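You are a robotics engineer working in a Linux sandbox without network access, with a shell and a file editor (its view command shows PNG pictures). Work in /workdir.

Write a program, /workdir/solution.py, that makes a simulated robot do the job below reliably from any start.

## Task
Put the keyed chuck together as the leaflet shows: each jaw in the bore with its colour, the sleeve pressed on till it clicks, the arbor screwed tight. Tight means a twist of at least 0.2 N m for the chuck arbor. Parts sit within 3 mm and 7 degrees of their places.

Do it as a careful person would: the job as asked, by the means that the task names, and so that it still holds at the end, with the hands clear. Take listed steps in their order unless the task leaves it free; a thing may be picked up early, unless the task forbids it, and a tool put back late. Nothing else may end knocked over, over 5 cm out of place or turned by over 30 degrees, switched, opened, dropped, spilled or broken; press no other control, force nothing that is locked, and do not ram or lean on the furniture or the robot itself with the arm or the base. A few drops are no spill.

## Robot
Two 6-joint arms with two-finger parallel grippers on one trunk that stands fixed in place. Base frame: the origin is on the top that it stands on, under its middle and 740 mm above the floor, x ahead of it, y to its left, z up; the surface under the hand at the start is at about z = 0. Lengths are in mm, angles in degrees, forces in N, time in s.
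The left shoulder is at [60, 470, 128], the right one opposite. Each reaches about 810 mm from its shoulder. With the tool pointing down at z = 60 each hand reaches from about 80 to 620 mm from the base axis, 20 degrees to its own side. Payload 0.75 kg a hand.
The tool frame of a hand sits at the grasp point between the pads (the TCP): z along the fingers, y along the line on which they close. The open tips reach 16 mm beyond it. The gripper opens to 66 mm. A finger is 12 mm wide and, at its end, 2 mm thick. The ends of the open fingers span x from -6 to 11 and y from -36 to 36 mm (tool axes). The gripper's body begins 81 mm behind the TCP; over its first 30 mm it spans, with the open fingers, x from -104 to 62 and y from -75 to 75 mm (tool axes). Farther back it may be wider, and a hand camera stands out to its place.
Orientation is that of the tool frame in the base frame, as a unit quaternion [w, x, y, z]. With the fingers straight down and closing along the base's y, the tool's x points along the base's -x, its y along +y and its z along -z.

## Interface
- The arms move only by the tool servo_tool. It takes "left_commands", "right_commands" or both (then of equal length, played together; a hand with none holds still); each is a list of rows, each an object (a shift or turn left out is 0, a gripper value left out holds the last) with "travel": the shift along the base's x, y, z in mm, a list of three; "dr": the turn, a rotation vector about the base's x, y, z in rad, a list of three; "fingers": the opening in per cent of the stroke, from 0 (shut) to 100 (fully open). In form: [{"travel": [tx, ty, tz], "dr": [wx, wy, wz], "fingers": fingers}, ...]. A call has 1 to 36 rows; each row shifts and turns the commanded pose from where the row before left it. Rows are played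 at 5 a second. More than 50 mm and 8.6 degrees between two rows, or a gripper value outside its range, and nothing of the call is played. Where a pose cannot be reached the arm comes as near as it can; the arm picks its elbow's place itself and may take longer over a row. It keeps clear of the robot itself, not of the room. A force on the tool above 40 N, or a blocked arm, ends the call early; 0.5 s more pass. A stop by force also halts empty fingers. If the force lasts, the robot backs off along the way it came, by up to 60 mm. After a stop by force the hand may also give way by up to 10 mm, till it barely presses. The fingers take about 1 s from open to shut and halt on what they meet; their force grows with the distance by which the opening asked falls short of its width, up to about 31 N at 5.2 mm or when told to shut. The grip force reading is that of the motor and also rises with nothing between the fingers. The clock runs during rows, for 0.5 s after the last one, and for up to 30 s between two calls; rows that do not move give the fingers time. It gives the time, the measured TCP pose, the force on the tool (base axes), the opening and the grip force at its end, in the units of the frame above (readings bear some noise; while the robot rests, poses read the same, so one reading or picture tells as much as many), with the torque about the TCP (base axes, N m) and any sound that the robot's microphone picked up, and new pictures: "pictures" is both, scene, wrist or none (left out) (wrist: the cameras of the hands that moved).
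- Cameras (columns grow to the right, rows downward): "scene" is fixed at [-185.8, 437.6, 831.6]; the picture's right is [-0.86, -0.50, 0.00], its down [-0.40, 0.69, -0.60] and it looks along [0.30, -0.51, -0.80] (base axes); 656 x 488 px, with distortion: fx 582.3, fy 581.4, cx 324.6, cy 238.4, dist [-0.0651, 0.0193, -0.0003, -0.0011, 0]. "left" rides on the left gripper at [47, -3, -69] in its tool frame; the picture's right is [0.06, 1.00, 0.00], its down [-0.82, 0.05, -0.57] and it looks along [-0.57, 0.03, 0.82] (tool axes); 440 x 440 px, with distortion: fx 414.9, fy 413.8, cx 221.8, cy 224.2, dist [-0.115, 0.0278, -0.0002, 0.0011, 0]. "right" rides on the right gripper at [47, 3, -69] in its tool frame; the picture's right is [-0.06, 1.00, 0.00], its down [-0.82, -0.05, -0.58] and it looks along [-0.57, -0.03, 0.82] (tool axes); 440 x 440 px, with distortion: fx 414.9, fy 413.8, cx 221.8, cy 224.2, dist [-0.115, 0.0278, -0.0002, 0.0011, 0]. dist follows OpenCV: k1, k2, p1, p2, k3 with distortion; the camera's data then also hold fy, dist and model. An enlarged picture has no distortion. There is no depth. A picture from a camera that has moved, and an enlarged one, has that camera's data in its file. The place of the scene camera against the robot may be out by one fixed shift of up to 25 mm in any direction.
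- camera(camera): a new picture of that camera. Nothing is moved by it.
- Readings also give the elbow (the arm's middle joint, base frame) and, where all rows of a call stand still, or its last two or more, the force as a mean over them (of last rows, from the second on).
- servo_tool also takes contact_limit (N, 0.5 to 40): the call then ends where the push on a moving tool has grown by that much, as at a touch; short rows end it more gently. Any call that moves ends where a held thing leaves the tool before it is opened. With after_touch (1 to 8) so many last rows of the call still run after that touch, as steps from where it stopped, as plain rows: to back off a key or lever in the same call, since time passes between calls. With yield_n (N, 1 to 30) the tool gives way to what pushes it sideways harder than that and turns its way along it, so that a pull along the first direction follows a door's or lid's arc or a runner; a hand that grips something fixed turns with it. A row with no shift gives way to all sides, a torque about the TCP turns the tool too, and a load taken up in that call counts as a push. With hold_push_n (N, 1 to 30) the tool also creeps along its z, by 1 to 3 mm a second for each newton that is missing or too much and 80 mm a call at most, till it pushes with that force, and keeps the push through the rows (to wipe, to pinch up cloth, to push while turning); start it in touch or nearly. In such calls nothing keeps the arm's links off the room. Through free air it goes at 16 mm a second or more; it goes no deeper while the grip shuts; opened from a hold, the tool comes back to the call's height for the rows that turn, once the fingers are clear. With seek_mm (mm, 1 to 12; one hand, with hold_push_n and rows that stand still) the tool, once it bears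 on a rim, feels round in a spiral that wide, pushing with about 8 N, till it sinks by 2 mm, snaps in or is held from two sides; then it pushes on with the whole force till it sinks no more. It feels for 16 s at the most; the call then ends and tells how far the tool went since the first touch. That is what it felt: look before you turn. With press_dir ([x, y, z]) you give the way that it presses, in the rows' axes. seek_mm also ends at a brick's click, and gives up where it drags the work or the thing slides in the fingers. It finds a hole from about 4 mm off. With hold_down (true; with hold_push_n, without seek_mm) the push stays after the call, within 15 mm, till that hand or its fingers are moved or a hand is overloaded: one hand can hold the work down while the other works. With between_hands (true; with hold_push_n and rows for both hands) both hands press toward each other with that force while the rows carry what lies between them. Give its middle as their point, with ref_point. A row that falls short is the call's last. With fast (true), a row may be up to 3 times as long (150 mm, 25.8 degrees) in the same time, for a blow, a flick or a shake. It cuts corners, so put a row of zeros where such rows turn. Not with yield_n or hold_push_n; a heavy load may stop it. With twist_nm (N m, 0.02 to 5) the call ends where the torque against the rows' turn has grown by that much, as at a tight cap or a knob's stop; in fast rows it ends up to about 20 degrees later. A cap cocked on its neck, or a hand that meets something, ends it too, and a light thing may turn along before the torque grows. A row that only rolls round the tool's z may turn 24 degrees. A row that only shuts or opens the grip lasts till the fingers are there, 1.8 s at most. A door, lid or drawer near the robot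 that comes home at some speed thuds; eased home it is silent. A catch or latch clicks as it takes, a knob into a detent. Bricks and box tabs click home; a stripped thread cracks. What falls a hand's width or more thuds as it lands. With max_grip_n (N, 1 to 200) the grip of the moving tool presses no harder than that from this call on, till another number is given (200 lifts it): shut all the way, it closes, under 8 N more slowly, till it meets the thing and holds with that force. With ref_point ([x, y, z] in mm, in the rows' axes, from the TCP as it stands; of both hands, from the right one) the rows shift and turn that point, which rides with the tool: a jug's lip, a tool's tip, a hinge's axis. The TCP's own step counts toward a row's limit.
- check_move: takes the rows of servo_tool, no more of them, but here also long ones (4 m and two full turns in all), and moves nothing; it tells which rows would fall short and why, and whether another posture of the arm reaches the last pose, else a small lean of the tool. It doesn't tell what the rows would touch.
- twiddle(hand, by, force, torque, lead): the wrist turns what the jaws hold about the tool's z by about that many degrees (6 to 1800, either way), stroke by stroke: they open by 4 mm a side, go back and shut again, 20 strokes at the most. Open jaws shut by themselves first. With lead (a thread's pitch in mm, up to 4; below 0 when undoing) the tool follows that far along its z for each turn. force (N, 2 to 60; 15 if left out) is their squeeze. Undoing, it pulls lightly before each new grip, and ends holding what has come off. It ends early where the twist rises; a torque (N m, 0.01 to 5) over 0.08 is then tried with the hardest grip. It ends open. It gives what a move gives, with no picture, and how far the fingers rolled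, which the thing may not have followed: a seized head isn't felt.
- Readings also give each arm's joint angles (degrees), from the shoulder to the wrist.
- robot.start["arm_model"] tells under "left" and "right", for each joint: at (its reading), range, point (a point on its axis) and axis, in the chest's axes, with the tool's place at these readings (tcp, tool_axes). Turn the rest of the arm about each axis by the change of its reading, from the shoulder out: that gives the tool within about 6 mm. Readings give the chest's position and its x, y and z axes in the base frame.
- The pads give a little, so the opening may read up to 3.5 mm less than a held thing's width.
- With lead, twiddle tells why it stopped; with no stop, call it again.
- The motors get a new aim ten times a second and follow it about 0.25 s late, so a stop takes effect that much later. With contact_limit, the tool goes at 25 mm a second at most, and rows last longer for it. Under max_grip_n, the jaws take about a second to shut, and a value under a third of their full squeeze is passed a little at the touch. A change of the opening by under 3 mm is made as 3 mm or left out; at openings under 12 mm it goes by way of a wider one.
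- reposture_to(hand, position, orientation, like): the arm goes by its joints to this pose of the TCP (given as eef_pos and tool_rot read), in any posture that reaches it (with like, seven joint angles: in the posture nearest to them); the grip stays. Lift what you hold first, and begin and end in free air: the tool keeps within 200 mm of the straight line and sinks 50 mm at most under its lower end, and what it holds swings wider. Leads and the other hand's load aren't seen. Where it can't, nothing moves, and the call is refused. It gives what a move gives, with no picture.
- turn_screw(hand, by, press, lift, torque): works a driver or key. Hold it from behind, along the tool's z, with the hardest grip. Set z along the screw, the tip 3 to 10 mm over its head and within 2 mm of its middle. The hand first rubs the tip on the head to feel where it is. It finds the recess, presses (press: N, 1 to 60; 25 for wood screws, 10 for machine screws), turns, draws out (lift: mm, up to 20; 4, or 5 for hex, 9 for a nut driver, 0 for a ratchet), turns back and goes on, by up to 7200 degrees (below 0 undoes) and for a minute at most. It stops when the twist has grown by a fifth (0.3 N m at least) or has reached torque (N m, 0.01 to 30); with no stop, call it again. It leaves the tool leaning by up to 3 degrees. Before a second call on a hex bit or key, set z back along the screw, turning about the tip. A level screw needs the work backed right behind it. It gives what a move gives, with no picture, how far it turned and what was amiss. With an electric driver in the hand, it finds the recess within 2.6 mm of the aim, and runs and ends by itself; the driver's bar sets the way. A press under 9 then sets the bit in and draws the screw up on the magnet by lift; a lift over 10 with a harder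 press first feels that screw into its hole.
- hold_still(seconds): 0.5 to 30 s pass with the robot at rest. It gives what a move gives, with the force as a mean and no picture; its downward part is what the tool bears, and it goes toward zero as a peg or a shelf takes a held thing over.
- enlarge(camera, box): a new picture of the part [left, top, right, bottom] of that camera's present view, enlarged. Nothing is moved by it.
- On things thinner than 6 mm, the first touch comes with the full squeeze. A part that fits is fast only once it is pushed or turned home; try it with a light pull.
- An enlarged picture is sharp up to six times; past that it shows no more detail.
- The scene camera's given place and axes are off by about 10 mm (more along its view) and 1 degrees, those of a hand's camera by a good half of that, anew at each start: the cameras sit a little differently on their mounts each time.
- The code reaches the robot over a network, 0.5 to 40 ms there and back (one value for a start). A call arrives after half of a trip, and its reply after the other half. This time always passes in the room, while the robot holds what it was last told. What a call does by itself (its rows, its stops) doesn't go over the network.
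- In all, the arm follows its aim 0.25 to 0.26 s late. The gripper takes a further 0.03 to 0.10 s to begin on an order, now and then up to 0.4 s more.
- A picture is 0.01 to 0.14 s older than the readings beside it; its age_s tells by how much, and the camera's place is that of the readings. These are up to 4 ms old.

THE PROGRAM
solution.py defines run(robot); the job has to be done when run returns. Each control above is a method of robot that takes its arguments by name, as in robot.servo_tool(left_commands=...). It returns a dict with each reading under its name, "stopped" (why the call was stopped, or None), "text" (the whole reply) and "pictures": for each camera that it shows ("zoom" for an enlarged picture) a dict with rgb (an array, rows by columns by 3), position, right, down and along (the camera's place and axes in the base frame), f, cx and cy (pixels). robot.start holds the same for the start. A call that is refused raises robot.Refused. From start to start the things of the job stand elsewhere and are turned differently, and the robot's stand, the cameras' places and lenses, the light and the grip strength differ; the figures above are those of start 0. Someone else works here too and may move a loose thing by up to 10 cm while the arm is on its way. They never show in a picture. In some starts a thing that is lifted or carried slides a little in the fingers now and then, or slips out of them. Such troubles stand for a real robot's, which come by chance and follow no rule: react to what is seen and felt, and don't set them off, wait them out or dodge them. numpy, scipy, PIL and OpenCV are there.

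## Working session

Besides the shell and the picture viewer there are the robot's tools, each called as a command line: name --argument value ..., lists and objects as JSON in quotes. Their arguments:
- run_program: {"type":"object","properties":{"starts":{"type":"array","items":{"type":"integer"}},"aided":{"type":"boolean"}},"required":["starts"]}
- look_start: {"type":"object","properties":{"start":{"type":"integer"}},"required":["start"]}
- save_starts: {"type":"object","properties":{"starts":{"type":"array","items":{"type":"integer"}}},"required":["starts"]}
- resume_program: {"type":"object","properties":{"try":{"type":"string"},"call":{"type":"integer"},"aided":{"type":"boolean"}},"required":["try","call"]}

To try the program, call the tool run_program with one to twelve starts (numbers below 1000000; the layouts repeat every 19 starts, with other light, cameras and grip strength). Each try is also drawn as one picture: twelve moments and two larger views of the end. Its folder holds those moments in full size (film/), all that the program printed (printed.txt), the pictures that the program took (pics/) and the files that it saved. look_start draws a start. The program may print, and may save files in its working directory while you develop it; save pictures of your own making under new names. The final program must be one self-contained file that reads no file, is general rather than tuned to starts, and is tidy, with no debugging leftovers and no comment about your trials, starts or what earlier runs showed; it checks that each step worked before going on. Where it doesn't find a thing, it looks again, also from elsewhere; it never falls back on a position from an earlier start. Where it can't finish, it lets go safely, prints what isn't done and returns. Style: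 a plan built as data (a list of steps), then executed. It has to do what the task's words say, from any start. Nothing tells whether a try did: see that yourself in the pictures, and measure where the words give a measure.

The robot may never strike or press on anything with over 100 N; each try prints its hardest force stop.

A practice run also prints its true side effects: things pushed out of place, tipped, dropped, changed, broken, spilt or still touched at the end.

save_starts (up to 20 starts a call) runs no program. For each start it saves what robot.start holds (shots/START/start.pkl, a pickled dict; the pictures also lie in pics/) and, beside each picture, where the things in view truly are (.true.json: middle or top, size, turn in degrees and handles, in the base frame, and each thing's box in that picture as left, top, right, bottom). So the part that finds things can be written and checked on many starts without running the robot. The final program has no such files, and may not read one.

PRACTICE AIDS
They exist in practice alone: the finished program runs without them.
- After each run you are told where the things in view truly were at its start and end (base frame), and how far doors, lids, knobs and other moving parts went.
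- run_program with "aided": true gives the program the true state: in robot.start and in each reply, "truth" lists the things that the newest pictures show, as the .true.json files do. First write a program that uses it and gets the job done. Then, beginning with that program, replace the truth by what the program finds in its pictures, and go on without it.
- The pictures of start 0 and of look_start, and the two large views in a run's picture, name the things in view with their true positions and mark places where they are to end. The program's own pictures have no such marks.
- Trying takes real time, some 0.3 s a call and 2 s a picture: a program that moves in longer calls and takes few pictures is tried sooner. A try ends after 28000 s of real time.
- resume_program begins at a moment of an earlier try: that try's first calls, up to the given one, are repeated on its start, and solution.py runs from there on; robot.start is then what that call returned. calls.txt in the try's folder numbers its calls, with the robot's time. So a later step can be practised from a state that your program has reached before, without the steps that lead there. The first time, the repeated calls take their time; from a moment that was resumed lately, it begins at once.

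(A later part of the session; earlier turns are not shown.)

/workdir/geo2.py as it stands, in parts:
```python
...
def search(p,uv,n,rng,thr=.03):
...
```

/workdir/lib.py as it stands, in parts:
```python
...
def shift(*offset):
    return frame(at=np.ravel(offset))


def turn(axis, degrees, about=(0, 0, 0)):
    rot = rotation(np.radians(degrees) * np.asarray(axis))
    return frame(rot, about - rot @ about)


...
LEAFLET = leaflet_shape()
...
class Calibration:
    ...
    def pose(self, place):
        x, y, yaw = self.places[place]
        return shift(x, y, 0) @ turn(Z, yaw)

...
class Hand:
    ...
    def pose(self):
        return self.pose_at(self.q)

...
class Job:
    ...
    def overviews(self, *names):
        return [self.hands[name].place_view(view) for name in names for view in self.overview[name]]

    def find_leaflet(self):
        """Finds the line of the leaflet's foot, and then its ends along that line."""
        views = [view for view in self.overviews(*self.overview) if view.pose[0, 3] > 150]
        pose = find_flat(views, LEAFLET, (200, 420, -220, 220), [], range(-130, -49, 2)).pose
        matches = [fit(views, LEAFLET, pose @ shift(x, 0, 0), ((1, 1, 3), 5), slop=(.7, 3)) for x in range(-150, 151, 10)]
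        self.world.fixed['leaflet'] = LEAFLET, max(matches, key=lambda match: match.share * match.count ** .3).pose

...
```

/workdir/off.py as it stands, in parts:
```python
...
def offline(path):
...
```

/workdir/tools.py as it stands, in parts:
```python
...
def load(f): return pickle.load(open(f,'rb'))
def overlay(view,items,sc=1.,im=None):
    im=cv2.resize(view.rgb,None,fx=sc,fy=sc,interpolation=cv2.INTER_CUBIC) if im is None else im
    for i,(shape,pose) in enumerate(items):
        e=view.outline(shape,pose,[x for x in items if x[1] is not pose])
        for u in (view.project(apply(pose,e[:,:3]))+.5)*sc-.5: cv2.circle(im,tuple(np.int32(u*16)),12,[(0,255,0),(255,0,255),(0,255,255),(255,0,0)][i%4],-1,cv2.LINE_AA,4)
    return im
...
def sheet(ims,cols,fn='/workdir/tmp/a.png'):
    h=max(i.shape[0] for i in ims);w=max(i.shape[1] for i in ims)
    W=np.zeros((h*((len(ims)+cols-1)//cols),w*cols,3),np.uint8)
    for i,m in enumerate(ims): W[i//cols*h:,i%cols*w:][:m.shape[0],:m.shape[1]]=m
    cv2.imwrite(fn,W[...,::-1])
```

```bash
cd /workdir && sed -n 360,706p src/h_job.py
```

```text
            seat, here = self.world.body @ part.seat, (hand.pose @ hand.hold)[:3, 3]
            goal = hand.reachable(shift((seat @ offset)[:3, 3] - here) @ hand.pose)
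            if norm(offset[:3, 3]) > norm(here - seat[:3, 3]) + 1 and not self.slide_in(hand, hand.pose, goal, 14, 8):
                part.on_body, part.fast = inv(self.world.body) @ hand.pose @ hand.hold, True
                self.let_go(hand)
                raise Trouble('the %s sticks in the chuck' % part.name)
        part.seat = None

    def let_go(self, hand):
        part, pose = hand.held, hand.pose @ hand.hold
        hand.spread(min(hand.grasp.width + (4.5 if part.kind == 'jaw' else 7), STROKE))
        hand.held, part.pose = None, pose
        self.withdraw(hand)

    def withdraw(self, hand):
        """Draws the fingers back along themselves, as far as the arm reaches."""
        path = [np.clip(q, JOINT_LOW - 1, JOINT_HIGH + 1) for q in hand.straight(hand.pose @ shift(0, 0, -30))]
        hand.play([hand.q, *(q for q in path if hand.margin(q) > -1.5)], pace=10)

    def set_down(self, hand, wished=()):
        """Lays the held part down in a wished pose, or else as nearly flat as the hand can."""
        part, world = hand.held, self.world
        for places in itertools.chain([wished], (resting_places(world, hand, part, slant) for slant in (0, .25, .5, .75, 1))):
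            options = [reach_costs(world, hand, part, rest, [hand.grasp._replace(pose=inv(hand.hold))], -1.4) for rest in places]
            cost, grip = min(((cost[0], grips[0]) for cost, grips in options), key=lambda option: option[0], default=(NEVER, None))
            if cost < NEVER / 9:
                break
        else:
            raise Trouble('the %s cannot be laid down as it is held' % part.name)
        rest = grip @ hand.hold
        lift = shift(0, 0, 30 if part.kind in ('jaw', 'arbor') and rest[2, 2] > .9 else 14)
        self.go(hand, hand.reachable(lift @ grip))
        self.see_hold(hand, hand.look())
        grip = hand.reachable(rest @ inv(hand.hold))
        hand.settle(hand.reachable(lift @ grip), hand.hold[:3, 3], 1.2)
        self.slide_in(hand, hand.pose, shift(0, 0, -1) @ grip, 3)
        self.let_go(hand)
        part.pose = rest

    def fetch(self, part):
        """Takes a loose part so that it can be fitted, by way of other resting places if need be; returns the hand."""
        for _ in range(5):
            self.locate(part)
            move = best_move(self.world, self.hands.values(), part)
            self.pick(move.hand, part, move.grasp, move.grip)
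            if move.rests is None:
                return move.hand
            self.set_down(move.hand, move.rests)
        raise Trouble('the %s does not come to lie so that it can be fitted' % part.name)

    def reject(self, part, fault):
        """Takes a badly fitted part off the chuck again."""
        self.done.discard(part.name)
        for hand in self.hands.values():
            hand.heard = ''
        move = easiest_move(self.world, self.hands.values(), part)
        self.pick(move.hand, part, move.grasp, move.grip)
        raise Trouble('the %s %s' % (part.name, fault))

    def install(self, name):
        """Brings a part onto its seat and makes sure of it there."""
        world, part = self.world, self.world.part(name)
        if part.on_body is None:
            if part.kind == 'half' and all(half.on_body is None for half in world.halves()):
                choose_nut_seats(world, self.hands)
            hand = self.fetch(part)
            self.lower(hand, part)
            part.on_body = part.seat
            self.let_go(hand)
        if not self.seated(part):
            self.reject(part, 'does not sit in its place')

    # ------------------------------------------------------------ work at the chuck

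    def hand_at_chuck(self):
        return min(self.hands.values(), key=lambda hand: norm(hand.pose[:3, 3] - self.world.body[:3, 3]))

    def inspect(self, *parts):
        """Finds how parts sit on the chuck, and returns the views; a part that is not there has to be fetched anew."""
        world, hand, views = self.world, self.hand_at_chuck(), []
        world.move_body(world.body)
        target = np.mean([part.middle() for part in parts], 0)
        target[2] = apply(parts[0].pose, parts[0].shape.points)[:, 2].max() - 25 * (parts[0].kind == 'arbor')
        for tilt in (24, 40):
            views.append(self.look_at(hand, target, 155, tilt, views, [part.shape for part in parts]))
            if self.see_body(views[-1]) is None and len(views) == 1:
                self.seek_body(self.hands.values())
                raise Trouble('the chuck body was not where it had been')
        views = [hand.place_view(view) for view in views]
        for part in parts:
            guesses = [part.pose] + [world.body @ part.seat @ offset for offset in STRAYS[part.kind]]
            matches = [fit(views, part.shape, guess, (4, 2.5), world.things(part), (6, 4, 3, 2)) for guess in guesses]
            match = max(matches, key=lambda match: quality(match) - (part.kind == 'half') * gap(match.pose, part.pose)[1] / 250)
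            part.pose, part.on_body = match.pose, inv(world.body) @ match.pose
            if quality(match) < .3:
                part.pose, part.on_body, part.last_y = None, None, world.body[1, 3]
                self.done.discard(part.name)
                raise Trouble('the %s is not on the chuck' % part.name)
        return views

    def seated(self, part):
        """Whether a part sits well enough for the next step; a jaw or the ring that hangs is pressed down."""
        distance, degrees = {'jaw': (2.5, 7), 'half': (9, 20), 'sleeve': (11, 6), 'ring': (1.8, 5), 'arbor': (10, 7)}[part.kind]
        for pressed in range(3):
            self.inspect(part)
            if part.astray()[0] < distance + .7 * pressed and part.astray()[1] < degrees:
                if part.kind in ('jaw', 'ring'):
                    part.on_body = part.seat
                return True
            if pressed == 2 or part.kind not in ('jaw', 'ring') or part.astray()[1] > 12 or norm((inv(part.seat) @ part.on_body)[:2, 3]) > 3:
                break
            self.press(part, 2 if part.kind == 'jaw' else 22, 8)
        return False

    def come_to(self, hand, pose, width):
        """Brings the empty fingers to a pose in the body's frame; returns the body's pose as it shows from there."""
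        for _ in range(3):
            before = self.world.body
            self.go(hand, before @ pose @ shift(0, 0, -25), width)
            hand.spread(width)
            body = self.see_body(hand.look())
            if body is None and not self.approach(hand, pose @ shift(0, 0, -25)):
                continue
            if alike(self.world.body, before, 5, 4):
                if body is None:
                    body = self.world.body
                    self.go(hand, body @ pose @ shift(0, 0, -25))
                hand.play(hand.straight(body @ pose), pace=6)
                hand.settle(body @ pose, within=1, weights=(1, 1, .7))
                return body
        raise Trouble('the chuck body does not keep still')

    def press(self, part, width, force):
        """Pushes on the top of a part on the chuck with both fingertips, ever harder, till it snaps or the force is reached."""
        world, hand = self.world, self.hand_at_chuck()
        top = part.seat @ shift(0, 0, apply(inv(part.seat) @ part.on_body, part.shape.points)[:, 2].max() + 6)
        poses = np.array([top @ turn(Z, spin) @ turn(Y, lean) @ DOWN @ shift(np.clip(-lean / 3, -5, 5), 0, -TIP)
                          for spin, lean in lattice(range(0, 360, 15), range(-40, 41, 5))])
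        cost = 3 * (1 + poses[:, 2, 2]) + np.abs(hand.joints(world.body @ poses) - hand.q).max(1) / 90
        for trial in (shift(-10 * top[:3, 2]) @ poses, poses @ shift(0, 0, -25)):
            cost += pose_costs(world, hand, world.body @ trial, (width,), part, need=-1)
        if cost.min() >= NEVER / 9:
            raise Trouble('the %s cannot be pressed' % part.name)
        body = self.come_to(hand, poses[cost.argmin()], width)
        pose, way, hand.heard = body @ poses[cost.argmin()], -(body @ top)[:3, 2], ''
        for push in np.r_[4, 4, 4, 4, np.arange(8, force + 1, 4)]:
            goal = shift(way * (-hand.miss(pose, TIP * Z) @ way)) @ pose
            if not hand.play([hand.joints(goal)], touching=True, push=(push * way, TIP * Z)) or 'snap' in hand.heard:
                break
        hand.relax()
        hand.play(hand.straight(pose), pace=6)
        return 'snap' in hand.heard

    def read_nut(self):
        """How the halves lie on the collar: the turn of their split, their gape across it and their slip along it.

        The split of a closed nut hardly shows, so it counts as turned off its seat only if two ways of seeing it agree.
        """
        world, halves = self.world, self.world.halves()
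        views = self.inspect(*halves)
        for half in halves:
            if angle(half.on_body[:3, 2], Z) > 8 or half.on_body[2, 3] > COLLAR + 3:
                self.reject(half, 'does not lie on the collar')
        square = np.array([frame(half.seat[:3, :3], half.on_body[:3, 3]) for half in halves])
        by_fit = np.mean([heading((inv(half.seat) @ half.on_body)[:3, 0]) for half in halves])
        by_ends = max(round(by_fit) + np.arange(-14, 15),
                      key=lambda twist: split_support(views, world.body @ square @ turn(Z, twist), world.things(*halves)))
        first, second = square @ turn(Z, (by_fit + by_ends) / 2 * (abs(by_fit - by_ends) < 2.8))
        gape, slip, _ = first[:3, :3].T @ (first - second)[:3, 3]
        return wrap(heading(first[:3, 0]), 180), max(gape, 0), slip

    def close_nut(self):
        """Brings the halves together round the jaws and turns their split to where the leaflet shows it."""
        halves = self.world.halves()
        if self.world.part('sleeve').on_body is not None:
            return
        for leeway in np.arange(8) / 4:
            yaw, gape, slip = self.read_nut()
            if abs(slip) > 4.2 and gape < 1:
                self.reject(halves[1], 'has slid past the other half')
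            finished = abs(yaw) < 3.6 + leeway and np.hypot(gape, slip) < 1.2 + leeway
            if not finished:
                sweep = -yaw * (abs(yaw) >= 3.6 + leeway and abs(slip) < 1.7 + leeway)
                yaw += self.grip_nut(yaw, sweep, heading((gape + 1, slip)))
            for half in halves:
                half.seats = nut_seats(yaw)
                half.on_body = half.seat = min(half.seats, key=lambda seat: gap(seat, half.on_body)[1])
            if finished:
                return
        raise Trouble('the nut does not close')

    def grip_nut(self, yaw, sweep, offset):
        """Turns the nut by up to `sweep` and returns that turn, or just closes the fingers to its width, aslant by `offset`.

        Under a firm grip the halves slide past each other, unless it is square to their split or along it.
        """
        def bias(azimuths):
            slant = wrap(azimuths - 90, 180)
            if sweep:
                return NEVER * (np.abs(np.abs(slant) - 47) < 36) + np.abs(slant) / 12
            return ((slant - np.clip(.8 * offset, -35, 35)) / 12) ** 2

        world, centre = self.world, shift(0, 0, COLLAR + 6) @ turn(Z, yaw)
        sweeps = [(sweep, 0), (sweep / 2, 6), (sweep / 4, 12)]
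        hand, grips = best_orbit(world, self.hands, world.body @ centre, 12.5, (STROKE, 52), world.halves(), sweeps, bias)
        body = self.come_to(hand, centre @ grips[0], STROKE)
        if sweep:
            hand.squeeze(10)
            hand.play([hand.joints(body @ centre @ grip) for grip in grips[1:]], pace=20, touching=True, twist_nm=.4)
            hand.relax()
        else:
            hand.spread(48.4)
        hand.spread(62)
        self.withdraw(hand)
        return heading((grips[-1] @ inv(grips[0]))[:3, 0])

    def click_sleeve(self):
        """Presses the sleeve on till it clicks."""
        sleeve = self.world.part('sleeve')
        clicked = any('snap' in hand.heard for hand in self.hands.values())
        for _ in range(3):
            clicked = clicked or self.press(sleeve, 38, 32)
            self.inspect(sleeve)
            if clicked or sleeve.astray()[1] > 5:
                break
        if sleeve.astray()[0] > (3.5 if clicked or sleeve.fast else 1):
            self.reject(sleeve, 'does not go home')
        if not clicked:
            print('the sleeve was pressed fully down, but no click was heard')
        sleeve.on_body = sleeve.seat

    def screw(self, turns):
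        """Turns the arbor in, stroke by stroke, by so many turns or till it has resisted twice; tells whether it has.

        Once it has resisted the strokes are short, since fingers that slip on it drag the stand along.
        """
        world, arbor, stops = self.world, self.world.part('arbor'), []
        height = arbor.on_body[2, 3]
        hand, grips = best_orbit(world, self.hands, world.body @ shift(0, 0, height + 25), 9, (38, 26), [arbor],
                                 [(-sweep, 600 / sweep) for sweep in range(40, 171, 10)])
        axis = self.come_to(hand, shift(0, 0, height + 25) @ grips[0], 38)
        while turns > 0 and sum(stops[-4:]) < 2:
            if len(stops) % 5 == 4 or any(stops[-3:]):
                match = fit([hand.look()], ARBOR, axis @ shift(0, 0, height), (.3, (2, 2, .7)), world.things(arbor), slop=(.01, .05))
                if quality(match) > .3:
                    axis = shift(*(match.pose - axis)[:2, 3], 0) @ axis
            resisted, gone = self.stroke(hand, axis @ shift(0, 0, height + 25) @ grips[:5 if any(stops[-3:]) else None])
            stops.append(resisted)
            turns, height = turns - max(gone, .05), max(height - PITCH * gone, arbor.seat[2, 3])
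            arbor.on_body = shift(0, 0, height)
        world.move_body(world.body)
        self.withdraw(hand)
        return sum(stops[-4:]) == 2

    def stroke(self, hand, poses):
        """Grips the arbor, turns it along the poses and goes back open; returns whether it resisted, and the turns made."""
        path, head = [hand.joints(pose) for pose in poses], 9 * Z
        if hand.settle(poses[0], head, 1.6, weights=(1, 1, .8)) > 5:
            raise Trouble('the open fingers are held up at the arbor')
        hand.squeeze(200)
        if not 22 < hand.width < 28:
            raise Trouble('the fingers did not close properly on the arbor')
        whole = hand.play(path[1:], pace=42, touching=True, push=(-3 * Z, head), twist_nm=TWIST)
        resisted = 'torque' in (hand.reply['stopped'] or '')
        if whole and norm(hand.miss(poses[-1], head)[:2]) > 5.5:
            raise Trouble('the arbor has shifted')
        reached = int(np.argmin([gap(pose, hand.pose)[1] for pose in poses]))
        hand.spread(38)
        hand.play(path[:max(reached, 1)][::-1], pace=42)
        return resisted, gap(poses[0], poses[reached])[1] / 360

    def tighten_arbor(self):
        """Screws the arbor down till it resists, or till the fingers have slipped on it at their hardest grip."""
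        arbor, tight = self.world.part('arbor'), False
        for _ in range(6):
            self.inspect(arbor)
            if arbor.astray()[1] > 7:
                self.reject(arbor, 'stands askew')
            thread = max(arbor.on_body[2, 3] - arbor.seat[2, 3], 0)
            if thread < 1.5 and tight:
                return
            tight = self.screw(thread / PITCH + 1.3) or thread < 1.5
        raise Trouble('the arbor does not screw in')

    # ------------------------------------------------------------ after trouble

    def recover(self):
        """Leaves both hands empty and free, with what they held laid down."""
        for hand in self.hands.values():
            hand.balks.append(hand.q)
            hand.relax()
            part = hand.held
            if part and hand.lost_hold():
                hand.held, part.on_body, part.last_y = None, part.seat, hand.pose[1, 3]
            elif part:
                self.draw_back(hand)
                self.set_down(hand)
            elif hand.reply[hand.name + '_grip_force'] > 4:
                hand.spread(min(hand.width + 12, STROKE))


# ---------------------------------------------------------------- the plan

Step = collections.namedtuple('Step', 'name action arguments relies_on', defaults=[(), None])

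PLAN = [
    Step('survey of the table', Job.survey),
    Step('search for the parts', Job.find_parts),
    *(Step(name, Job.install, [name]) for name in ('red jaw', 'yellow jaw', 'blue jaw', 'first nut half', 'second nut half')),
    Step('closing of the nut', Job.close_nut),
    Step('sleeve', Job.install, ['sleeve'], 'closing of the nut'),
    Step('click of the sleeve', Job.click_sleeve, (), 'closing of the nut'),
    Step('back ring', Job.install, ['back ring']),
    Step('arbor', Job.install, ['arbor']),
    Step('tightening of the arbor', Job.tighten_arbor),
]
TRIES = 7


def execute(job, robot):
    """Works off the plan; after trouble, it goes on with the first step that is not, or no longer, done."""
    setbacks = collections.Counter()
    while len(job.done) < len(PLAN) and max(setbacks.values(), default=0) < TRIES:
        step = next(step for step in PLAN if step.name not in job.done)
        try:
            step.action(job, *step.arguments)
            job.done.add(step.name)
        except (Trouble, robot.Refused) as trouble:
            print('%s: %s' % (step.name, trouble))
            setbacks[step.name] += 1
            job.done.discard(step.relies_on)
            for _ in range(3):
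                with contextlib.suppress(Trouble, robot.Refused):
                    job.recover()
                    break


def run(robot):
    job = Job(robot)
    execute(job, robot)
    for hand in job.hands.values():
        with contextlib.suppress(Trouble, robot.Refused):
            if hand.held:
                job.let_go(hand)
            job.park(hand)
    missing = [step.name for step in PLAN if step.name not in job.done]
    print('not done: ' + ', '.join(missing) if missing else 'the chuck is assembled')
```

```bash
cd /workdir && cat an43.py; cat an44.py; cat full.py; cat devrun.py; cat off.py; cat s; cat n; ls runs | tail -30; python - <<'E'
import json
t=json.load(open('shots/0/pics/000_scene.true.json'))
print(type(t))
for x in (t if isinstance(t,list) else t.get('things',t)):
    print(x)
E
```

```text
from off import *
from lib import *
import re,resource
for d in sorted(glob.glob('runs/056_*')+glob.glob('runs/050_*')+glob.glob('runs/04[689]_*')):
    cks=sorted(int(re.search(r'ck_(\d+)',f)[1]) for f in glob.glob(d+'/ck_[0-9]*.pkl'))
    job=offline(d[5:]+f'/ck_{cks[1]}.pkl');t0=time.time();job.find_leaflet();P=job.world.fixed['leaflet'][1]
    t=[t for n in(3,5,12) for t in load(d+f'/v{n:03d}.pkl')['truth'] if 'leaflet' in t['name']][0]
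    T=shift(*t['centre'][:2],0)@turn(Z,t['yaw']);o=inv(T)@P
    # strain with the first five sightings only
    c=job.calibration;al=c.sightings;st=[]
    for h in c.models:
        k=[i for i,s in enumerate(al) if s.hand==h][0];c.sightings=al[:k+5];c.solve();c.solve();st.append(round(float(c.strain(h)),1))
    print(d[5:],o[:2,3].round().tolist(),round(heading(o[:3,0])),st,end=' | ')
print(time.time()-t0,resource.getrusage(resource.RUSAGE_SELF).ru_maxrss/1e3)
from off import *
from lib import *
import re
ims=[]
for d in ('runs/056_start64','runs/046_start2'):
    cks=sorted(int(re.search(r'ck_(\d+)',f)[1]) for f in glob.glob(d+'/ck_[0-9]*.pkl'))
    job=offline(d[5:]+f'/ck_{cks[1]}.pkl');job.find_leaflet();P=job.world.fixed['leaflet'][1]
    t=[t for n in(3,5,12) for t in load(d+f'/v{n:03d}.pkl')['truth'] if 'leaflet' in t['name']][0]
    T=shift(*t['centre'][:2],0)@turn(Z,t['yaw'])
    vs=[v for v in job.overviews('left','right') if v.pose[0,3]>150]
    print(len(vs),fit(vs,LEAFLET,T,((1,1,3),5),slop=(.7,3))[1:4],fit(vs,LEAFLET,P,((1,1,3),5),slop=(.7,3))[1:4])
    for v in vs[:1]+vs[2:4]: ims.append(overlay(v,[(LEAFLET,P),(LEAFLET,T)],1))
sheet(ims,3)
import sys; sys.path.insert(0,'/workdir')
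from devrun import *
@guard
def run(robot): lib.run(robot)
"dev wrapper: tracing, overlays, checkpoints"
import sys,os,time,pickle,traceback,re
sys.path.insert(0,'/workdir')
import lib
from tools import *
T0=time.time()
class S: f=None;calls=0;nv=0;robot=None;truth=None;clock=0;job=None;cpu=0
def log(*a):
    print(f'[{S.calls} {S.clock:.0f}s]',*[f'{x:.2f}' if isinstance(x,float) else x for x in a],file=S.f,flush=True)
class Tap:
    def __init__(s,robot): s.r=robot;s.start=robot.start;s.Refused=robot.Refused
    def __getattr__(s,k):
        f=getattr(s.r,k)
        def g(**kw):
            r=f(**kw);S.calls+=1;S.clock=r.get('clock',S.clock)
            if r.get('truth'): S.truth=r['truth']
            if k not in('camera','enlarge'):
                x=[l[:260] for l in r['text'].split('\n') if not re.match('(left_|right_|chest|clock|right joints|left joints|stops so far|stopped in)',l)]
                if x or r['stopped']: log('  !!',r['stopped'] or '',*x)
            return r
        return g
def tr(name,truth=None): return [t for t in (truth or S.truth or []) if name in t['name']]
def pp(p): return f'{p[:3,3].round(1)} t{angle(p[:3,2],Z):.0f}@{heading(p[:3,2]):.0f} x{heading(p[:3,0]):.0f}' if p is not None else 'None'
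def gp(p): return f'{p[:3,3].round(1)} lean{angle(p[:3,2],-Z):.0f}@{heading(-p[:3,2]):.0f} y{heading(p[:3,1]):.0f}'
def tb(t):
    b=tr('chuck body')
    if not b: return str(t['centre'])
    return f"{apply(turn(Z,-b[0]['yaw']),np.array(t['centre'])-np.r_[b[0]['centre'][:2],0]).round(1)} y{wrap(t['yaw']-b[0]['yaw']):.0f} t{t.get('tilt',0):.0f}"
def wrapm(cls,name,after=None,before=None):
    f=getattr(cls,name)
    def g(*a,**k):
        if before: before(*a,**k)
        r=f(*a,**k)
        if after: after(r,*a,**k)
        return r
    setattr(cls,name,g)
def nm(shape):
    for n in('BODY','HALF','SLEEVE','RING','ARBOR','LEAFLET','JAW_BOARD','SLEEVE_BOARD'):
        v=getattr(lib,n)
        if v.reach==shape.reach and len(v.curves)==len(shape.curves): return n
    return 'JAW' if shape.skin else 'FING'
def keep(view,*a,**k):
    S.nv+=1;view.n=S.nv;view.call=S.calls
    pickle.dump(dict(pic=view.picture,q=view.q,hand=view.hand.name,width=view.width,pose=view.pose,grip=view.grip,truth=S.truth,call=S.calls),open(f'v{S.nv:03d}.pkl','wb'))
FITS=[];SENDS=[]
def fitted(m,views,shape,pose,*a,**k):
    who=sys._getframe(2).f_code.co_name
    if who.startswith('find') or who[0]=='<' or who=='scan': return
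    note(m,views,shape,pose,who)
def note(m,views,shape,pose,who):
    d=apply(m.pose,shape.middle)-apply(pose,shape.middle)
    log(f'   fit {who} {nm(shape)} v{[v.n for v in views]} sh{m.share:.2f} p{m.paint:.2f} n{m.count} d{d.round(1)} r{np.degrees(rotvec(m.pose@inv(pose))).round(1)}')
    for v in views: FITS.append((v.n,nm(shape),inv(v.pose)@m.pose,who))
    pickle.dump(FITS,open('fits.pkl','wb'))
def found(ms,chart,shape,poses,covers,merit,*a,**k):
    views=chart.views
    log('   found',nm(shape),*[f'{merit(m):.2f} {apply(m.pose,shape.middle).round()} t{angle(m.pose[:3,2],Z):.0f};' for m in ms[:3]])
    if ms:
        for v in views: FITS.append((v.n,nm(shape),inv(v.pose)@ms[0].pose,'find'))
        pickle.dump(FITS,open('fits.pkl','wb'))
def install():
    wrapm(lib.Hand,'look',keep);wrapm(lib,'fit',fitted);wrapm(lib,'find_part',found)
    wrapm(lib,'find_flat',lambda m,views,shape,*a:log('flat',nm(shape),m.share,pp(m.pose)))
    wrapm(lib,'find_fingers',lambda r,p,mount,w:log('fingers',r[1],step_of(r[0]@inv(mount))*[57,57,57,1,1,1]))
    wrapm(lib,'find_body',lambda m,v,*a:log('   find_body',v.n,m and f'{m.share:.2f} {pp(m.pose)}'))
    wrapm(lib.Calibration,'surprise',lambda r,*a:log('   surprise',r) if r>4 else 0)
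    wrapm(lib.Calibration,'new_place',lambda r,c,p:log('   new place',r,pp(p)))
    def b(h,pose,point=(0,0,10),*a,**k): S.m0=h.miss(pose,point);S.c0=S.calls
    wrapm(lib.Hand,'settle',lambda r,h,pose,point=(0,0,10),*a,**k:log('   settle',S.m0.round(1),'->',h.miss(pose,point).round(1),f'{gap(pose,h.pose)[1]:.1f}deg in',S.calls-S.c0),b)
    wrapm(lib.Hand,'squeeze',lambda r,h,f:log('   squeezed',h.width,h.reply[h.name+'_grip_force'],gp(h.pose),'q',h.q.round()))
    for n in [n for n in vars(lib.Job) if n[0]!='_' and n not in('go','park','look_at','overviews','see_body','see_hold','find_leaflet','update','withdraw','nearer_hand','sweep','body_covers','sight_body','aim','present','approach','examine','slide_in','check_board','stroke')]:
        wrapm(lib.Job,n,None,lambda j,*a,n=n,**k:log(n,*[getattr(x,'name','') for x in a],f'cpu{time.process_time():.0f}'))
    def sb(h,commands,*a,**k): S.q0=h.q.copy();S.u0=h.slack.copy()
    def sa(r,h,commands,*a,**k):
        if len(commands):
            SENDS.append(dict(h=h.name,q0=S.q0,u0=S.u0,cmd=np.array(commands),q=h.q.copy(),ok=r,who=sys._getframe(3).f_code.co_name,call=S.calls,J=np.delete(h.reply[h.name+'_joint angles'],2),P=lib.read_pose(h.reply,h.name),F=h.reply[h.name+'_contact_force'],T=h.reply[h.name+'_ft_torque']));pickle.dump(SENDS,open('sends.pkl','wb'))
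    wrapm(lib.Hand,'send',sa,sb)
    wrapm(lib.Job,'slide_in',lambda r,j,h,near,home,f,*a:log('   slide_in',r,h.miss(home,h.hold[:3,3]).round(1),f'{gap(home,h.pose)[1]:.1f}deg'))
    def T(self,*a): Exception.__init__(self,*a);log('TROUBLE',*a)
    lib.Trouble.__init__=T
    def stepwrap(step):
        def action(job,*a):
            log('STEP',step.name,f'real{time.time()-T0:.0f}');checkpoint(job,str(S.calls));getattr(job,step.action.__name__)(*a)
        return step._replace(action=action)
    lib.PLAN[:]=[stepwrap(s) for s in lib.PLAN]
    def mv(m,w,hs,part,*a): log('   MOVE',f'{m.cost:.1f}',m.hand.name,gp(m.grip),'w',m.grasp.width,'rest',m.rests and pp(m.rests[0]),'from',pp(part.pose))
    wrapm(lib,'best_move',mv)
    wrapm(lib,'choose_nut_seats',lambda r,w,h:log('   nut yaw',heading(w.halves()[0].seats[0][:3,0])))
    wrapm(lib,'best_orbit',lambda r,w,hs,c,*a:log('   orbit',r[0].name,gp(c@r[1][0]),'..',gp(c@r[1][-1])))
    wrapm(lib.Job,'inspect',lambda r,j,*ps,**k:[log('   ASTRAY',p.name,*map(float,p.astray()),pp(p.on_body),'true',*[tb(t) for t in tr(TN[p.name])]) for p in ps])
    wrapm(lib.Job,'read_nut',lambda r,j:log('   NUT',*map(float,r)))
    wrapm(lib.Job,'press',lambda r,*a:log('   pressed',r))
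    wrapm(lib.Job,'screw',lambda r,*a:log('   screwed',r))
    wrapm(lib.Job,'__init__',lambda r,j,*a:setattr(S,'job',j))
def begin(robot):
    S.f=open('out.txt','w');S.truth=S.truth0=robot.start.get('truth');install();S.robot=Tap(robot);return S.robot
class P(pickle.Pickler):
    def persistent_id(s,o):
        if o is S.robot: return 'robot'
        for n in('BODY','HALF','SLEEVE','RING','ARBOR','LEAFLET','JAW_BOARD','SLEEVE_BOARD'):
            if o is getattr(lib,n): return n
    def reducer_override(s,o):
        if isinstance(o,lib.View): return mkview,({k:v for k,v in vars(o).items() if k not in('tone','facing','paints','hand')},),{'hand':o.hand}
        if isinstance(o,lib.Lathe): return lib.Lathe,(o.profile,o.cut)
        return NotImplemented
def mkview(d):
    v=lib.View(d['picture'],d['pose']);v.__dict__.update(d);return v
class AnyGrasp:
    def __new__(c,*a): return lib.Grasp(*a) if len(a)==len(lib.Grasp._fields) else lib.Grasp(*[None]*len(lib.Grasp._fields))
class U(pickle.Unpickler):
    def find_class(s,m,n):
        if n=='Grasp': return AnyGrasp
        return super().find_class(m,n)
    def persistent_load(s,p): return S.robot if p=='robot' else getattr(lib,p)
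def checkpoint(job,name):
    for vs in job.overview.values():
        for v in vs: v.__dict__.pop('facing',0);v.__dict__.pop('paints',0)
    P(open(f'ck_{name}.pkl','wb')).dump((job,S.calls,S.nv));log('CHECKPOINT',name)
def restore(path):
    job,S.calls,S.nv=U(open('/workdir/runs/'+path,'rb')).load()
    for old,new in zip(job.world.parts,lib.make_parts()):
        for k in('shape','grasps','way','force','spins','play','push','short'): setattr(old,k,getattr(new,k))
        for k,v in vars(new).items(): old.__dict__.setdefault(k,v)
    for h in job.hands.values(): h.read(S.robot.start)
    S.job=job
    return job
TN={'red jaw':'red chuck jaw','yellow jaw':'yellow chuck jaw','blue jaw':'blue chuck jaw','first nut half':'split nut half','second nut half':'split nut half','sleeve':'knurled sleeve','back ring':'back ring','arbor':'chuck arbor'}
def seed(job,truth):
    "rough poses from the truth"
    for p in job.world.parts:
        t=tr(TN[p.name],truth)[-1 if 'second' in p.name else 0]
        b=tr('jaw board' if p.side=='left' else 'sleeve board',truth)[0];off=job.world.fixed[p.side+' board'][1][:2,3]-b['centre'][:2]
        R=turn(Z,t['yaw'])@turn(X,t['tilt'])
        p.pose=shift(np.r_[off,0]+t['centre'])@R@shift(-p.shape.middle)
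def guard(f):
    def run(robot):
        try: f(begin(robot))
        except Exception:
            log(traceback.format_exc());print(traceback.format_exc()[-120:])
            if S.job: checkpoint(S.job,'fail')
        log('end real',time.time()-T0,'cpu',time.process_time())
    return run

def resume(path,robot):
    job=restore(path)
    lib.Job.__init__=lambda j,r:(j.__dict__.update(vars(job)),setattr(S,'job',j))[1]
    lib.run(robot)
import sys; sys.path.insert(0,'/workdir')
from devrun import *
class FakeRobot:
    Refused=Exception
def offline(path):
    S.robot=FakeRobot();S.f=sys.stdout
    job,S.calls,S.nv=U(open('/workdir/runs/'+path,'rb')).load()
    for old,new in zip(job.world.parts,lib.make_parts()):
        for k in('shape','grasps','way','force','spins','play','push','short'): setattr(old,k,getattr(new,k))
        for k,v in vars(new).items(): old.__dict__.setdefault(k,v)
    for h in job.hands.values(): h.__dict__.setdefault('balks',[])
    job.world.__dict__.setdefault('zones',lib.World().zones)
    return job
#!/bin/bash
# s RUN : key lines
for d in runs/$1*; do echo "== $d"; grep -n "${2:-STEP\|TROUBLE\|MOVE\|ASTRAY\|!!\|orbit\|nut yaw\|pressed\|screwed\|slide_in\|end real\|Error}" $d/out.txt | cut -c1-${W:-200}; done
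#!/bin/bash
# n RUN : nut summary
for d in runs/$1*; do echo "== $d"; awk '/STEP closing/{f=1} /STEP sleeve/{f=0} f' $d/out.txt | grep 'ASTRAY second\|NUT\|TROUBLE' | sed 's/ASTRAY second nut half.*true/true/; s/^\[[0-9 s]*\] *//; s/ 67\. *\]/]/g; s/ t0//g' | paste - - | cut -c1-150 | head -${H:-8}; done
049_start13
049_start14
049_start15
049_start16
049_start17
049_start18
050_start38
050_start46
050_start50
050_start51
050_start52
050_start55
050_start56
050_start57
051_start60
051_start61
052_start17
053_start38
054_start38
055_start55
056_start62
056_start63
056_start64
056_start65
056_start66
056_start67
056_start68
056_start69
056_start70
056_start71
<class 'dict'>
{'name': 'chuck body on its stand', 'centre': [135.0, 22.0, 50.0], 'size': [110.0, 100.0, 100.0], 'yaw': 128.0, 'tilt': 0, 'foot_top_z': [0.0, 101.0], 'box': [242, 247, 308, 318]}
{'name': 'red chuck jaw', 'centre': [205.0, 283.0, 36.0], 'size': [9.0, 9.0, 54.0], 'yaw': -95.0, 'tilt': 0, 'foot_top_z': [9.0, 63.0], 'box': [124, 373, 138, 389]}
{'name': 'yellow chuck jaw', 'centre': [200.0, 228.0, 36.0], 'size': [9.0, 9.0, 54.0], 'yaw': -95.0, 'tilt': 0, 'foot_top_z': [9.0, 63.0], 'box': [152, 344, 164, 360]}
{'name': 'blue chuck jaw', 'centre': [194.0, 173.0, 36.0], 'size': [9.0, 9.0, 54.0], 'yaw': -95.0, 'tilt': 0, 'foot_top_z': [9.0, 63.0], 'box': [179, 317, 190, 334]}
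{'name': 'split nut half', 'centre': [52.0, 167.0, 14.0], 'size': [24.0, 49.0, 10.0], 'yaw': 13.0, 'tilt': 0, 'foot_top_z': [9.0, 19.0], 'box': [258, 363, 280, 395]}
{'name': 'split nut half', 'centre': [223.0, 325.0, 11.0], 'size': [24.0, 49.0, 10.0], 'yaw': 131.0, 'tilt': 19, 'foot_top_z': [-2.0, 25.0], 'box': [92, 395, 124, 417]}
{'name': 'back ring', 'centre': [87.0, -223.0, 20.0], 'size': [32.0, 32.0, 5.0], 'yaw': -89.0, 'tilt': 0, 'foot_top_z': [17.0, 22.0], 'box': [361, 187, 378, 203]}
{'name': 'knurled sleeve', 'centre': [47.0, -125.0, 28.0], 'size': [55.0, 55.0, 39.0], 'yaw': -100.0, 'tilt': 0, 'foot_top_z': [9.0, 48.0], 'box': [348, 219, 381, 256]}
{'name': 'chuck arbor', 'centre': [184.0, -288.0, 16.0], 'size': [25.0, 25.0, 66.0], 'yaw': -89.0, 'tilt': 108, 'foot_top_z': [-8.0, 39.0], 'box': [332, 146, 348, 165]}
{'name': 'chuck leaflet', 'centre': [388.0, 28.0, 133.0], 'size': [420.0, 193.0, 265.0], 'yaw': -94.0, 'tilt': 0, 'foot_top_z': [0.0, 265.0], 'box': [-17, 33, 269, 341]}
{'name': 'jaw board', 'centre': [155.0, 232.0, 16.0], 'size': [190.0, 190.0, 31.0], 'yaw': -95.0, 'tilt': 0, 'foot_top_z': [0.0, 31.0], 'box': [90, 298, 275, 473]}
{'name': 'sleeve board', 'centre': [126.0, -175.0, 13.0], 'size': [190.0, 190.0, 25.0], 'yaw': -89.0, 'tilt': 0, 'foot_top_z': [0.0, 25.0], 'box': [266, 152, 406, 264]}
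```

View /workdir/start0/pics/000_scene.png

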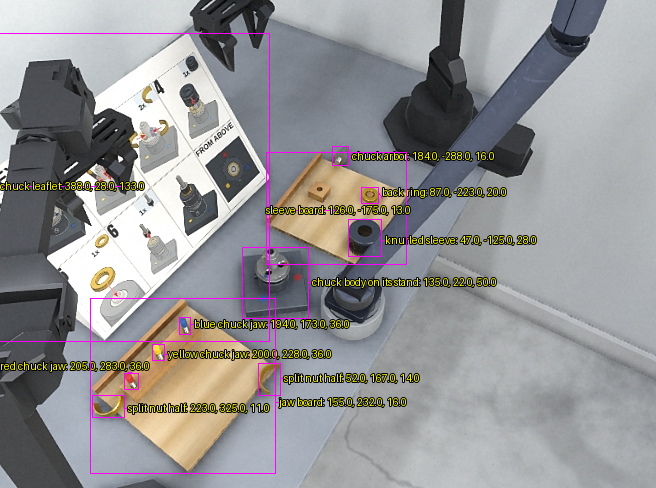

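```bash
cd /workdir && time python an43.py; cat tools.py | head -60
```

```text
046_start1 [2.0, 1.0] -1 [1.7, 2.2] | 046_start2 [5.0, 14.0] 1 [2.5, 2.2] | 046_start3 [-3.0, -1.0] 0 [2.1, 2.8] | 046_start4 [-4.0, -2.0] 0 [2.3, 3.3] | 046_start5 [-0.0, -1.0] 1 [2.5, 2.0] | 046_start6 [3.0, 3.0] 0 [1.9, 2.3] | 048_start10 [4.0, -2.0] -1 [2.2, 2.2] | 048_start11 [-1.0, -2.0] 0 [1.9, 2.2] | 048_start12 [1.0, -1.0] 0 [2.4, 2.9] | 048_start7 [-0.0, -2.0] 0 [2.2, 2.4] | 048_start8 [4.0, -1.0] -1 [2.8, 3.2] | 048_start9 [-2.0, -2.0] 0 [3.4, 1.7] | 049_start13 [-0.0, 4.0] 0 [2.4, 2.5] | 049_start14 [-6.0, -1.0] 0 [2.7, 2.2] | 049_start15 [-0.0, 1.0] -1 [2.6, 2.6] | 049_start16 [-7.0, -2.0] -1 [3.2, 2.8] | 049_start17 [7.0, 7.0] -1 [2.5, 1.9] | 049_start18 [-0.0, 3.0] 0 [2.1, 2.1] | 050_start38 [-14.0, 2.0] 0 [1.8, 2.3] | 050_start46 [3.0, 1.0] -1 [2.3, 3.2] | 050_start50 [0.0, -1.0] 0 [3.1, 2.6] | 050_start51 [-0.0, 4.0] 0 [2.6, 2.4] | 050_start52 [-3.0, 1.0] 0 [2.6, 1.9] | 050_start55 [-1.0, 7.0] -1 [2.7, 2.0] | 050_start56 [-1.0, 3.0] 0 [2.2, 3.0] | 050_start57 [-1.0, 3.0] 0 [2.5, 1.8] | 056_start62 [-2.0, -3.0] 1 [2.3, 2.1] | 056_start63 [29.0, 14.0] -2 [12.5, 2.8] | 056_start64 [8.0, 26.0] -3 [2.3, 1.8] | 056_start65 [4.0, -1.0] -1 [1.9, 2.5] | 056_start66 [-1.0, -2.0] 0 [2.3, 2.1] | 056_start67 [3.0, -1.0] -1 [2.7, 2.4] | 056_start68 [-0.0, -2.0] 0 [1.9, 2.4] | 056_start69 [1.0, -1.0] 0 [2.4, 3.0] | 056_start70 [-0.0, 4.0] 0 [2.5, 2.0] | 056_start71 [-4.0, 1.0] 0 [2.9, 2.2] | 2.931842088699341 374.868
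import pickle,glob,time,os,sys
from lib import *
np.set_printoptions(suppress=True,precision=2,linewidth=200)
def Rq(q): return Rotation.from_quat([q[1],q[2],q[3],q[0]]).as_matrix()
def campose(p): return frame(np.array([p['right'],p['down'],p['along']]).T,p['position'])
def load(f): return pickle.load(open(f,'rb'))
def overlay(view,items,sc=1.,im=None):
    im=cv2.resize(view.rgb,None,fx=sc,fy=sc,interpolation=cv2.INTER_CUBIC) if im is None else im
    for i,(shape,pose) in enumerate(items):
        e=view.outline(shape,pose,[x for x in items if x[1] is not pose])
        for u in (view.project(apply(pose,e[:,:3]))+.5)*sc-.5: cv2.circle(im,tuple(np.int32(u*16)),12,[(0,255,0),(255,0,255),(0,255,255),(255,0,0)][i%4],-1,cv2.LINE_AA,4)
    return im
def label(im,t):
    cv2.putText(im,t,(3,14),0,.45,(0,0,0),3);cv2.putText(im,t,(3,14),0,.45,(255,255,255),1);return im
def sheet(ims,cols,fn='/workdir/tmp/a.png'):
    h=max(i.shape[0] for i in ims);w=max(i.shape[1] for i in ims)
    W=np.zeros((h*((len(ims)+cols-1)//cols),w*cols,3),np.uint8)
    for i,m in enumerate(ims): W[i//cols*h:,i%cols*w:][:m.shape[0],:m.shape[1]]=m
    cv2.imwrite(fn,W[...,::-1])
real	2m32.405s
user	2m30.311s
sys	0m1.369s
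```

```bash
cd /workdir && cat > an45.py <<'E'
from off import *
from lib import *
import re
ims=[]
for d in ('runs/046_start2','runs/056_start65'):
    cks=sorted(int(re.search(r'ck_(\d+)',f)[1]) for f in glob.glob(d+'/ck_[0-9]*.pkl'))
    job=offline(d[5:]+f'/ck_{cks[1]}.pkl');job.find_leaflet();P=job.world.fixed['leaflet'][1]
    t=[t for n in(3,5,12) for t in load(d+f'/v{n:03d}.pkl')['truth'] if 'leaflet' in t['name']][0]
    T=shift(*t['centre'][:2],0)@turn(Z,t['yaw'])
    print(d,t['centre'],t['size'],[ (x['name'],x['centre']) for x in load(d+'/v005.pkl')['truth'] if 'body' in x['name'] or 'board' in x['name']], job.world.body[:3,3].round(),[v[1][:3,3].round() for k,v in job.world.fixed.items() if 'board' in k])
    vs=[v for v in job.overviews('left','right') if v.pose[0,3]>150]
    for v in (vs[0],vs[2],vs[3]): ims.append(overlay(v,[(LEAFLET,P),(LEAFLET,T)],1))
sheet(ims,3)
E
python an45.py
```

```text
runs/046_start2 [406.0, -45.0, 133.0] [420.0, 193.0, 265.0] [('chuck body on its stand', [194.0, 22.0, 50.0]), ('sleeve board', [170.0, -209.0, 13.0]), ('jaw board', [159.0, 248.0, 16.0])] [205.  22.   0.] [array([167., 247.,   0.]), array([ 182., -210.,    0.])]
runs/056_start65 [408.0, -48.0, 133.0] [420.0, 193.0, 265.0] [('chuck body on its stand', [147.0, 44.0, 50.0]), ('sleeve board', [143.0, -203.0, 13.0]), ('jaw board', [165.0, 240.0, 16.0])] [146.  42.   0.] [array([165., 239.,   0.]), array([ 141., -205.,    0.])]
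```

View /workdir/tmp/a.png

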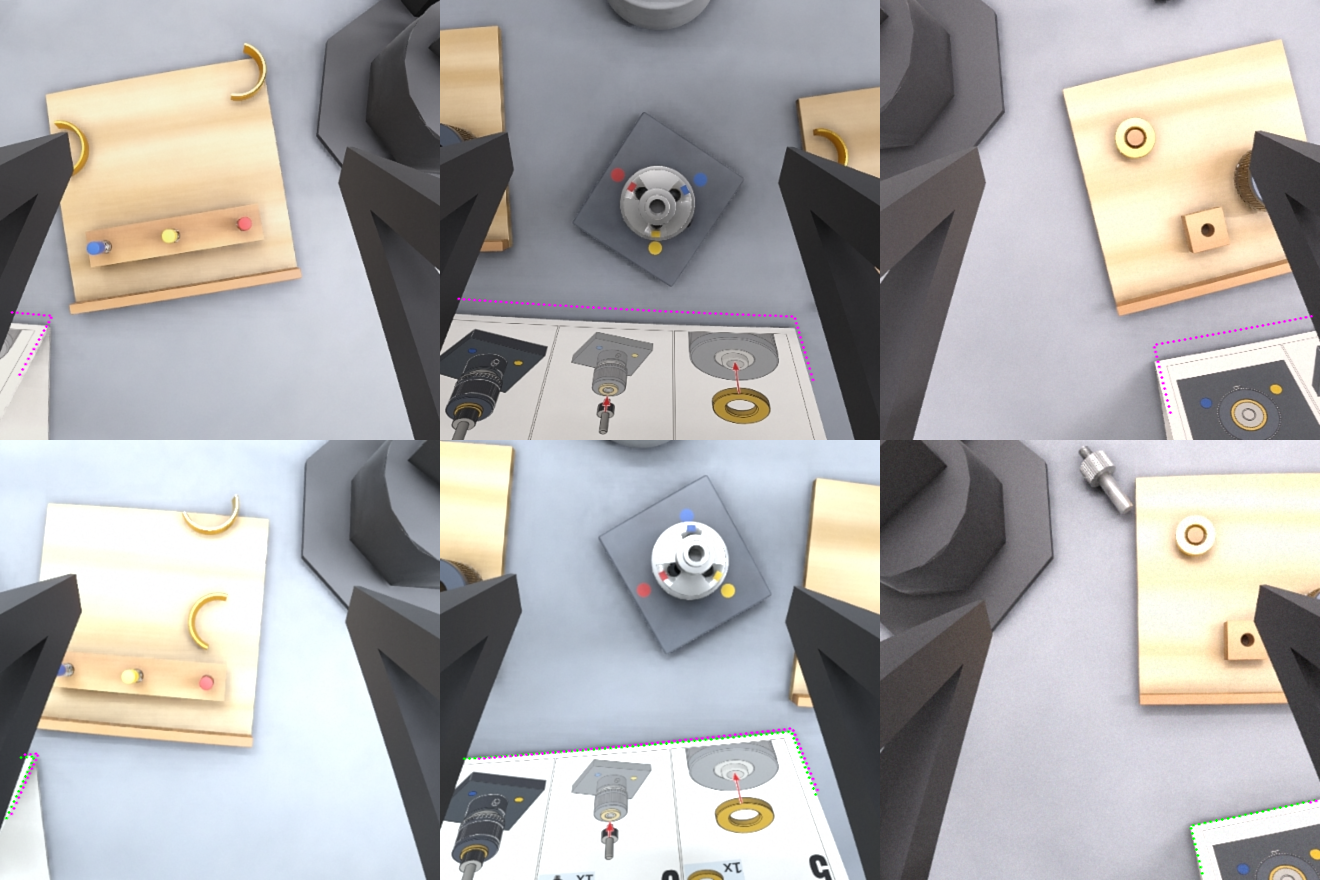

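```bash
cd /workdir && W=170 ./s 056_start64 'STEP\|TROUBLE\|MOVE\|!!\|surprise\|new place\|flat\|find_body' | head -90
```

```text
== runs/056_start64
1:[0 0s] STEP survey of the table real3
6:[12 22s]    find_body 5 0.76 [127.8  15.5  -6.3] t1@106 x118
7:[12 22s]    new place 0 [127.8  15.5  -6.3] t1@106 x118
9:[12 22s] flat LEAFLET 0.93 [400.7  43.6   1.2] t0@85 x-96
19:[20 38s] flat JAW_BOARD 0.87 [118.9 245.3   1.6] t0@9 x-62
20:[20 38s]    new place 1 [118.9 245.3   1.6] t0@9 x-62
23:[31 59s]    find_body 14 0.78 [116.1  31.8   2.1] t2@-49 x119
24:[31 59s]    new place 2 [116.1  31.8   2.1] t2@-49 x119
26:[31 59s] flat LEAFLET 0.93 [398.8  38.6   3.9] t0@94 x-97
36:[39 77s] flat SLEEVE_BOARD 0.92 [ 127.1 -179.9    0.7] t0@58 x-81
37:[39 77s]    new place 3 [ 127.1 -179.9    0.7] t0@58 x-81
39:[42 90s]    find_body 19 0.72 [177.9  48.4   0.5] t0@-149 x116
40:[42 90s]    surprise 7.01
43:[45 99s]    find_body 20 0.82 [203.   51.4   0.3] t0@-149 x113
44:[45 99s]    surprise 69.36
45:[45 99s]    new place 4 [203.   51.4   0.3] t0@-149 x113
47:[45 99s] flat LEAFLET 0.44 [421.1 -16.5  -0.2] t0@-100 x-100
48:[45 99s] STEP search for the parts real72
63:[71 166s] STEP red jaw real412
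70:[76 190s]    MOVE 2.3 left [127.1 300.2  66.7] lean15@-40 y-130 w 9 rest None from [125.2 301.9   9. ] t0@75 x0
76:[85 211s]   !! stopped in row 9 (left hand): the held thing left the tool; the commanded pose is now the measured one
77:[85 211s] TROUBLE the left arm was stopped: stopped in row 9 (left hand): the held thing left the tool; the commanded pose is now the measured one
79:[87 212s] STEP red jaw real440
86:[112 248s] flat JAW_BOARD 0.78 [107.7 232.8   1.2] t0@65 x-65
90:[117 268s]    MOVE 2.3 left [124.9 303.1  66.7] lean15@60 y-30 w 9 rest None from [123.6 300.8   9. ] t0@-110 x0
127:[127 291s]    find_body 52 0.76 [150.2  30.6   0.5] t1@77 x113
128:[127 291s]    surprise 24.23
129:[127 291s]    new place 5 [150.2  30.6   0.5] t1@77 x113
131:[127 291s] TROUBLE the red jaw cannot be fitted as it is held
152:[139 312s] STEP red jaw real566
162:[168 353s] flat JAW_BOARD 0.77 [107.5 232.6   0.9] t0@176 x-65
167:[172 374s]    MOVE 38.9 left [111.2 329.5  36.5] lean2@-67 y23 w 10 rest [270.  317.    4.3] t90@-90 x90 from [117.1 315.3  28.9] t118@113 x112
208:[197 438s]    MOVE 22.9 left [267.3 260.4  17.1] lean37@-91 y179 w 9 rest [124.7 301.6   9. ] t0@0 x-65 from [268.1 314.5   4.2] t89@-91 x143
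249:[221 500s]    MOVE 6.6 left [125.6 299.9  66.9] lean30@-46 y44 w 9 rest None from [123.6 301.9   9. ] t0@135 x-16
391:[260 567s] STEP yellow jaw real988
399:[264 577s]    MOVE 0.7 left [146.3 253.   67. ] lean0@148 y60 w 9 rest None from [146.3 253.    9. ] t0@148 x-0
405:[272 599s]   !! stopped in row 8 (left hand): the held thing left the tool; the commanded pose is now the measured one
406:[272 599s] TROUBLE the left arm was stopped: stopped in row 8 (left hand): the held thing left the tool; the commanded pose is now the measured one
408:[274 601s] STEP yellow jaw real1026
415:[298 629s] flat JAW_BOARD 0.76 [106.  233.1   1.4] t0@59 x-65
419:[303 651s]    MOVE 0.7 left [145.9 252.4  67. ] lean0@68 y-25 w 9 rest None from [145.9 252.4   9. ] t0@68 x-65
528:[330 704s] STEP blue jaw real1198
535:[334 712s]    MOVE 1.1 left [170.9 204.1  66.9] lean7@30 y-60 w 9 rest None from [169.8 203.4   9. ] t0@-150 x0
644:[364 774s] STEP first nut half real1293
653:[368 784s]    MOVE 18.1 left [104.6 154.8  29.9] lean22@-45 y67 w 3.80 rest [259.2 283.7   0. ] t0@93 x30 from [ 96.9 138.3   4.8] t18@-145 x-10
695:[390 846s]    MOVE 4.4 left [262.6 285.6  19. ] lean15@29 y119 w 49 rest None from [256.9 282.4  -0. ] t0@-53 x29
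830:[422 908s] STEP second nut half real1512
838:[426 920s]    MOVE 19.5 left [ 83.  189.4  28.5] lean21@-18 y54 w 3.80 rest [257.5 290.    0. ] t0@63 x-0 from [ 67.1 171.    9. ] t0@116 x114
880:[456 998s]    MOVE 6.1 left [260.3 290.3  19.1] lean22@175 y-95 w 49 rest None from [260.6 290.3  -0.1] t0@24 x-5
1015:[485 1059s] STEP closing of the nut real1684
1193:[502 1105s] STEP sleeve real1750
1200:[507 1127s]    MOVE 1.6 right [ 177.3 -121.6   42.8] lean30@-64 y26 w 55 rest None from [ 175.3 -117.5    9. ] t0@82 x-14
1237:[518 1148s]    find_body 164 None
1256:[524 1167s]    find_body 166 0.79 [203.   54.5   0.1] t0@-157 x113
1257:[524 1167s]    surprise 53.32
1258:[524 1167s]    new place 6 [203.   54.5   0.1] t0@-157 x113
1343:[543 1205s] STEP click of the sleeve real1823
1352:[556 1228s]   !!  heard: snap
1368:[563 1238s] STEP back ring real1844
1375:[567 1247s]    MOVE 3.8 right [ 109.1 -222.8   34. ] lean15@9 y99 w 32 rest None from [ 105.3 -223.4   17. ] t0@-76 x-1
1476:[592 1296s] STEP arbor real1879
1483:[596 1306s]    MOVE 23.4 right [  17.5 -196.6   21.8] lean40@-41 y90 w 12 rest [ 196.5 -338.6   12.8] t90@120 x-60 from [  52.1 -194.5   18.2] t101@174 x173
1489:[605 1333s] TROUBLE the fingers did not close properly on the arbor
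1491:[607 1334s] STEP arbor real1902
1498:[612 1342s]    MOVE 23.7 right [  35.5 -190.7   20.7] lean34@-5 y85 w 26 rest [ 208.6 -326.5   12.8] t90@150 x-30 from [  52.6 -192.4   18.3] t101@175 x-172
1539:[634 1390s]    MOVE 10.2 right [ 187.5 -311.8   25.4] lean30@111 y60 w 26 rest None from [ 206.9 -328.3   13.1] t91@150 x158
1643:[667 1447s] STEP tightening of the arbor real1971
1664:[675 1468s]    find_body 206 None
1666:[677 1472s]    find_body 207 0.71 [148.   31.5  -4.9] t1@132 x112
1667:[677 1472s]    surprise 51.17
1668:[677 1472s]    new place 7 [148.   31.5  -4.9] t1@132 x112
1701:[735 1665s]   !! stopped in row 24 (left hand): the torque grew by the amount asked; the commanded pose is now the measured one
1705:[741 1676s]   !! stopped in row 3 (left hand): the torque grew by the amount asked; the commanded pose is now the measured one
```

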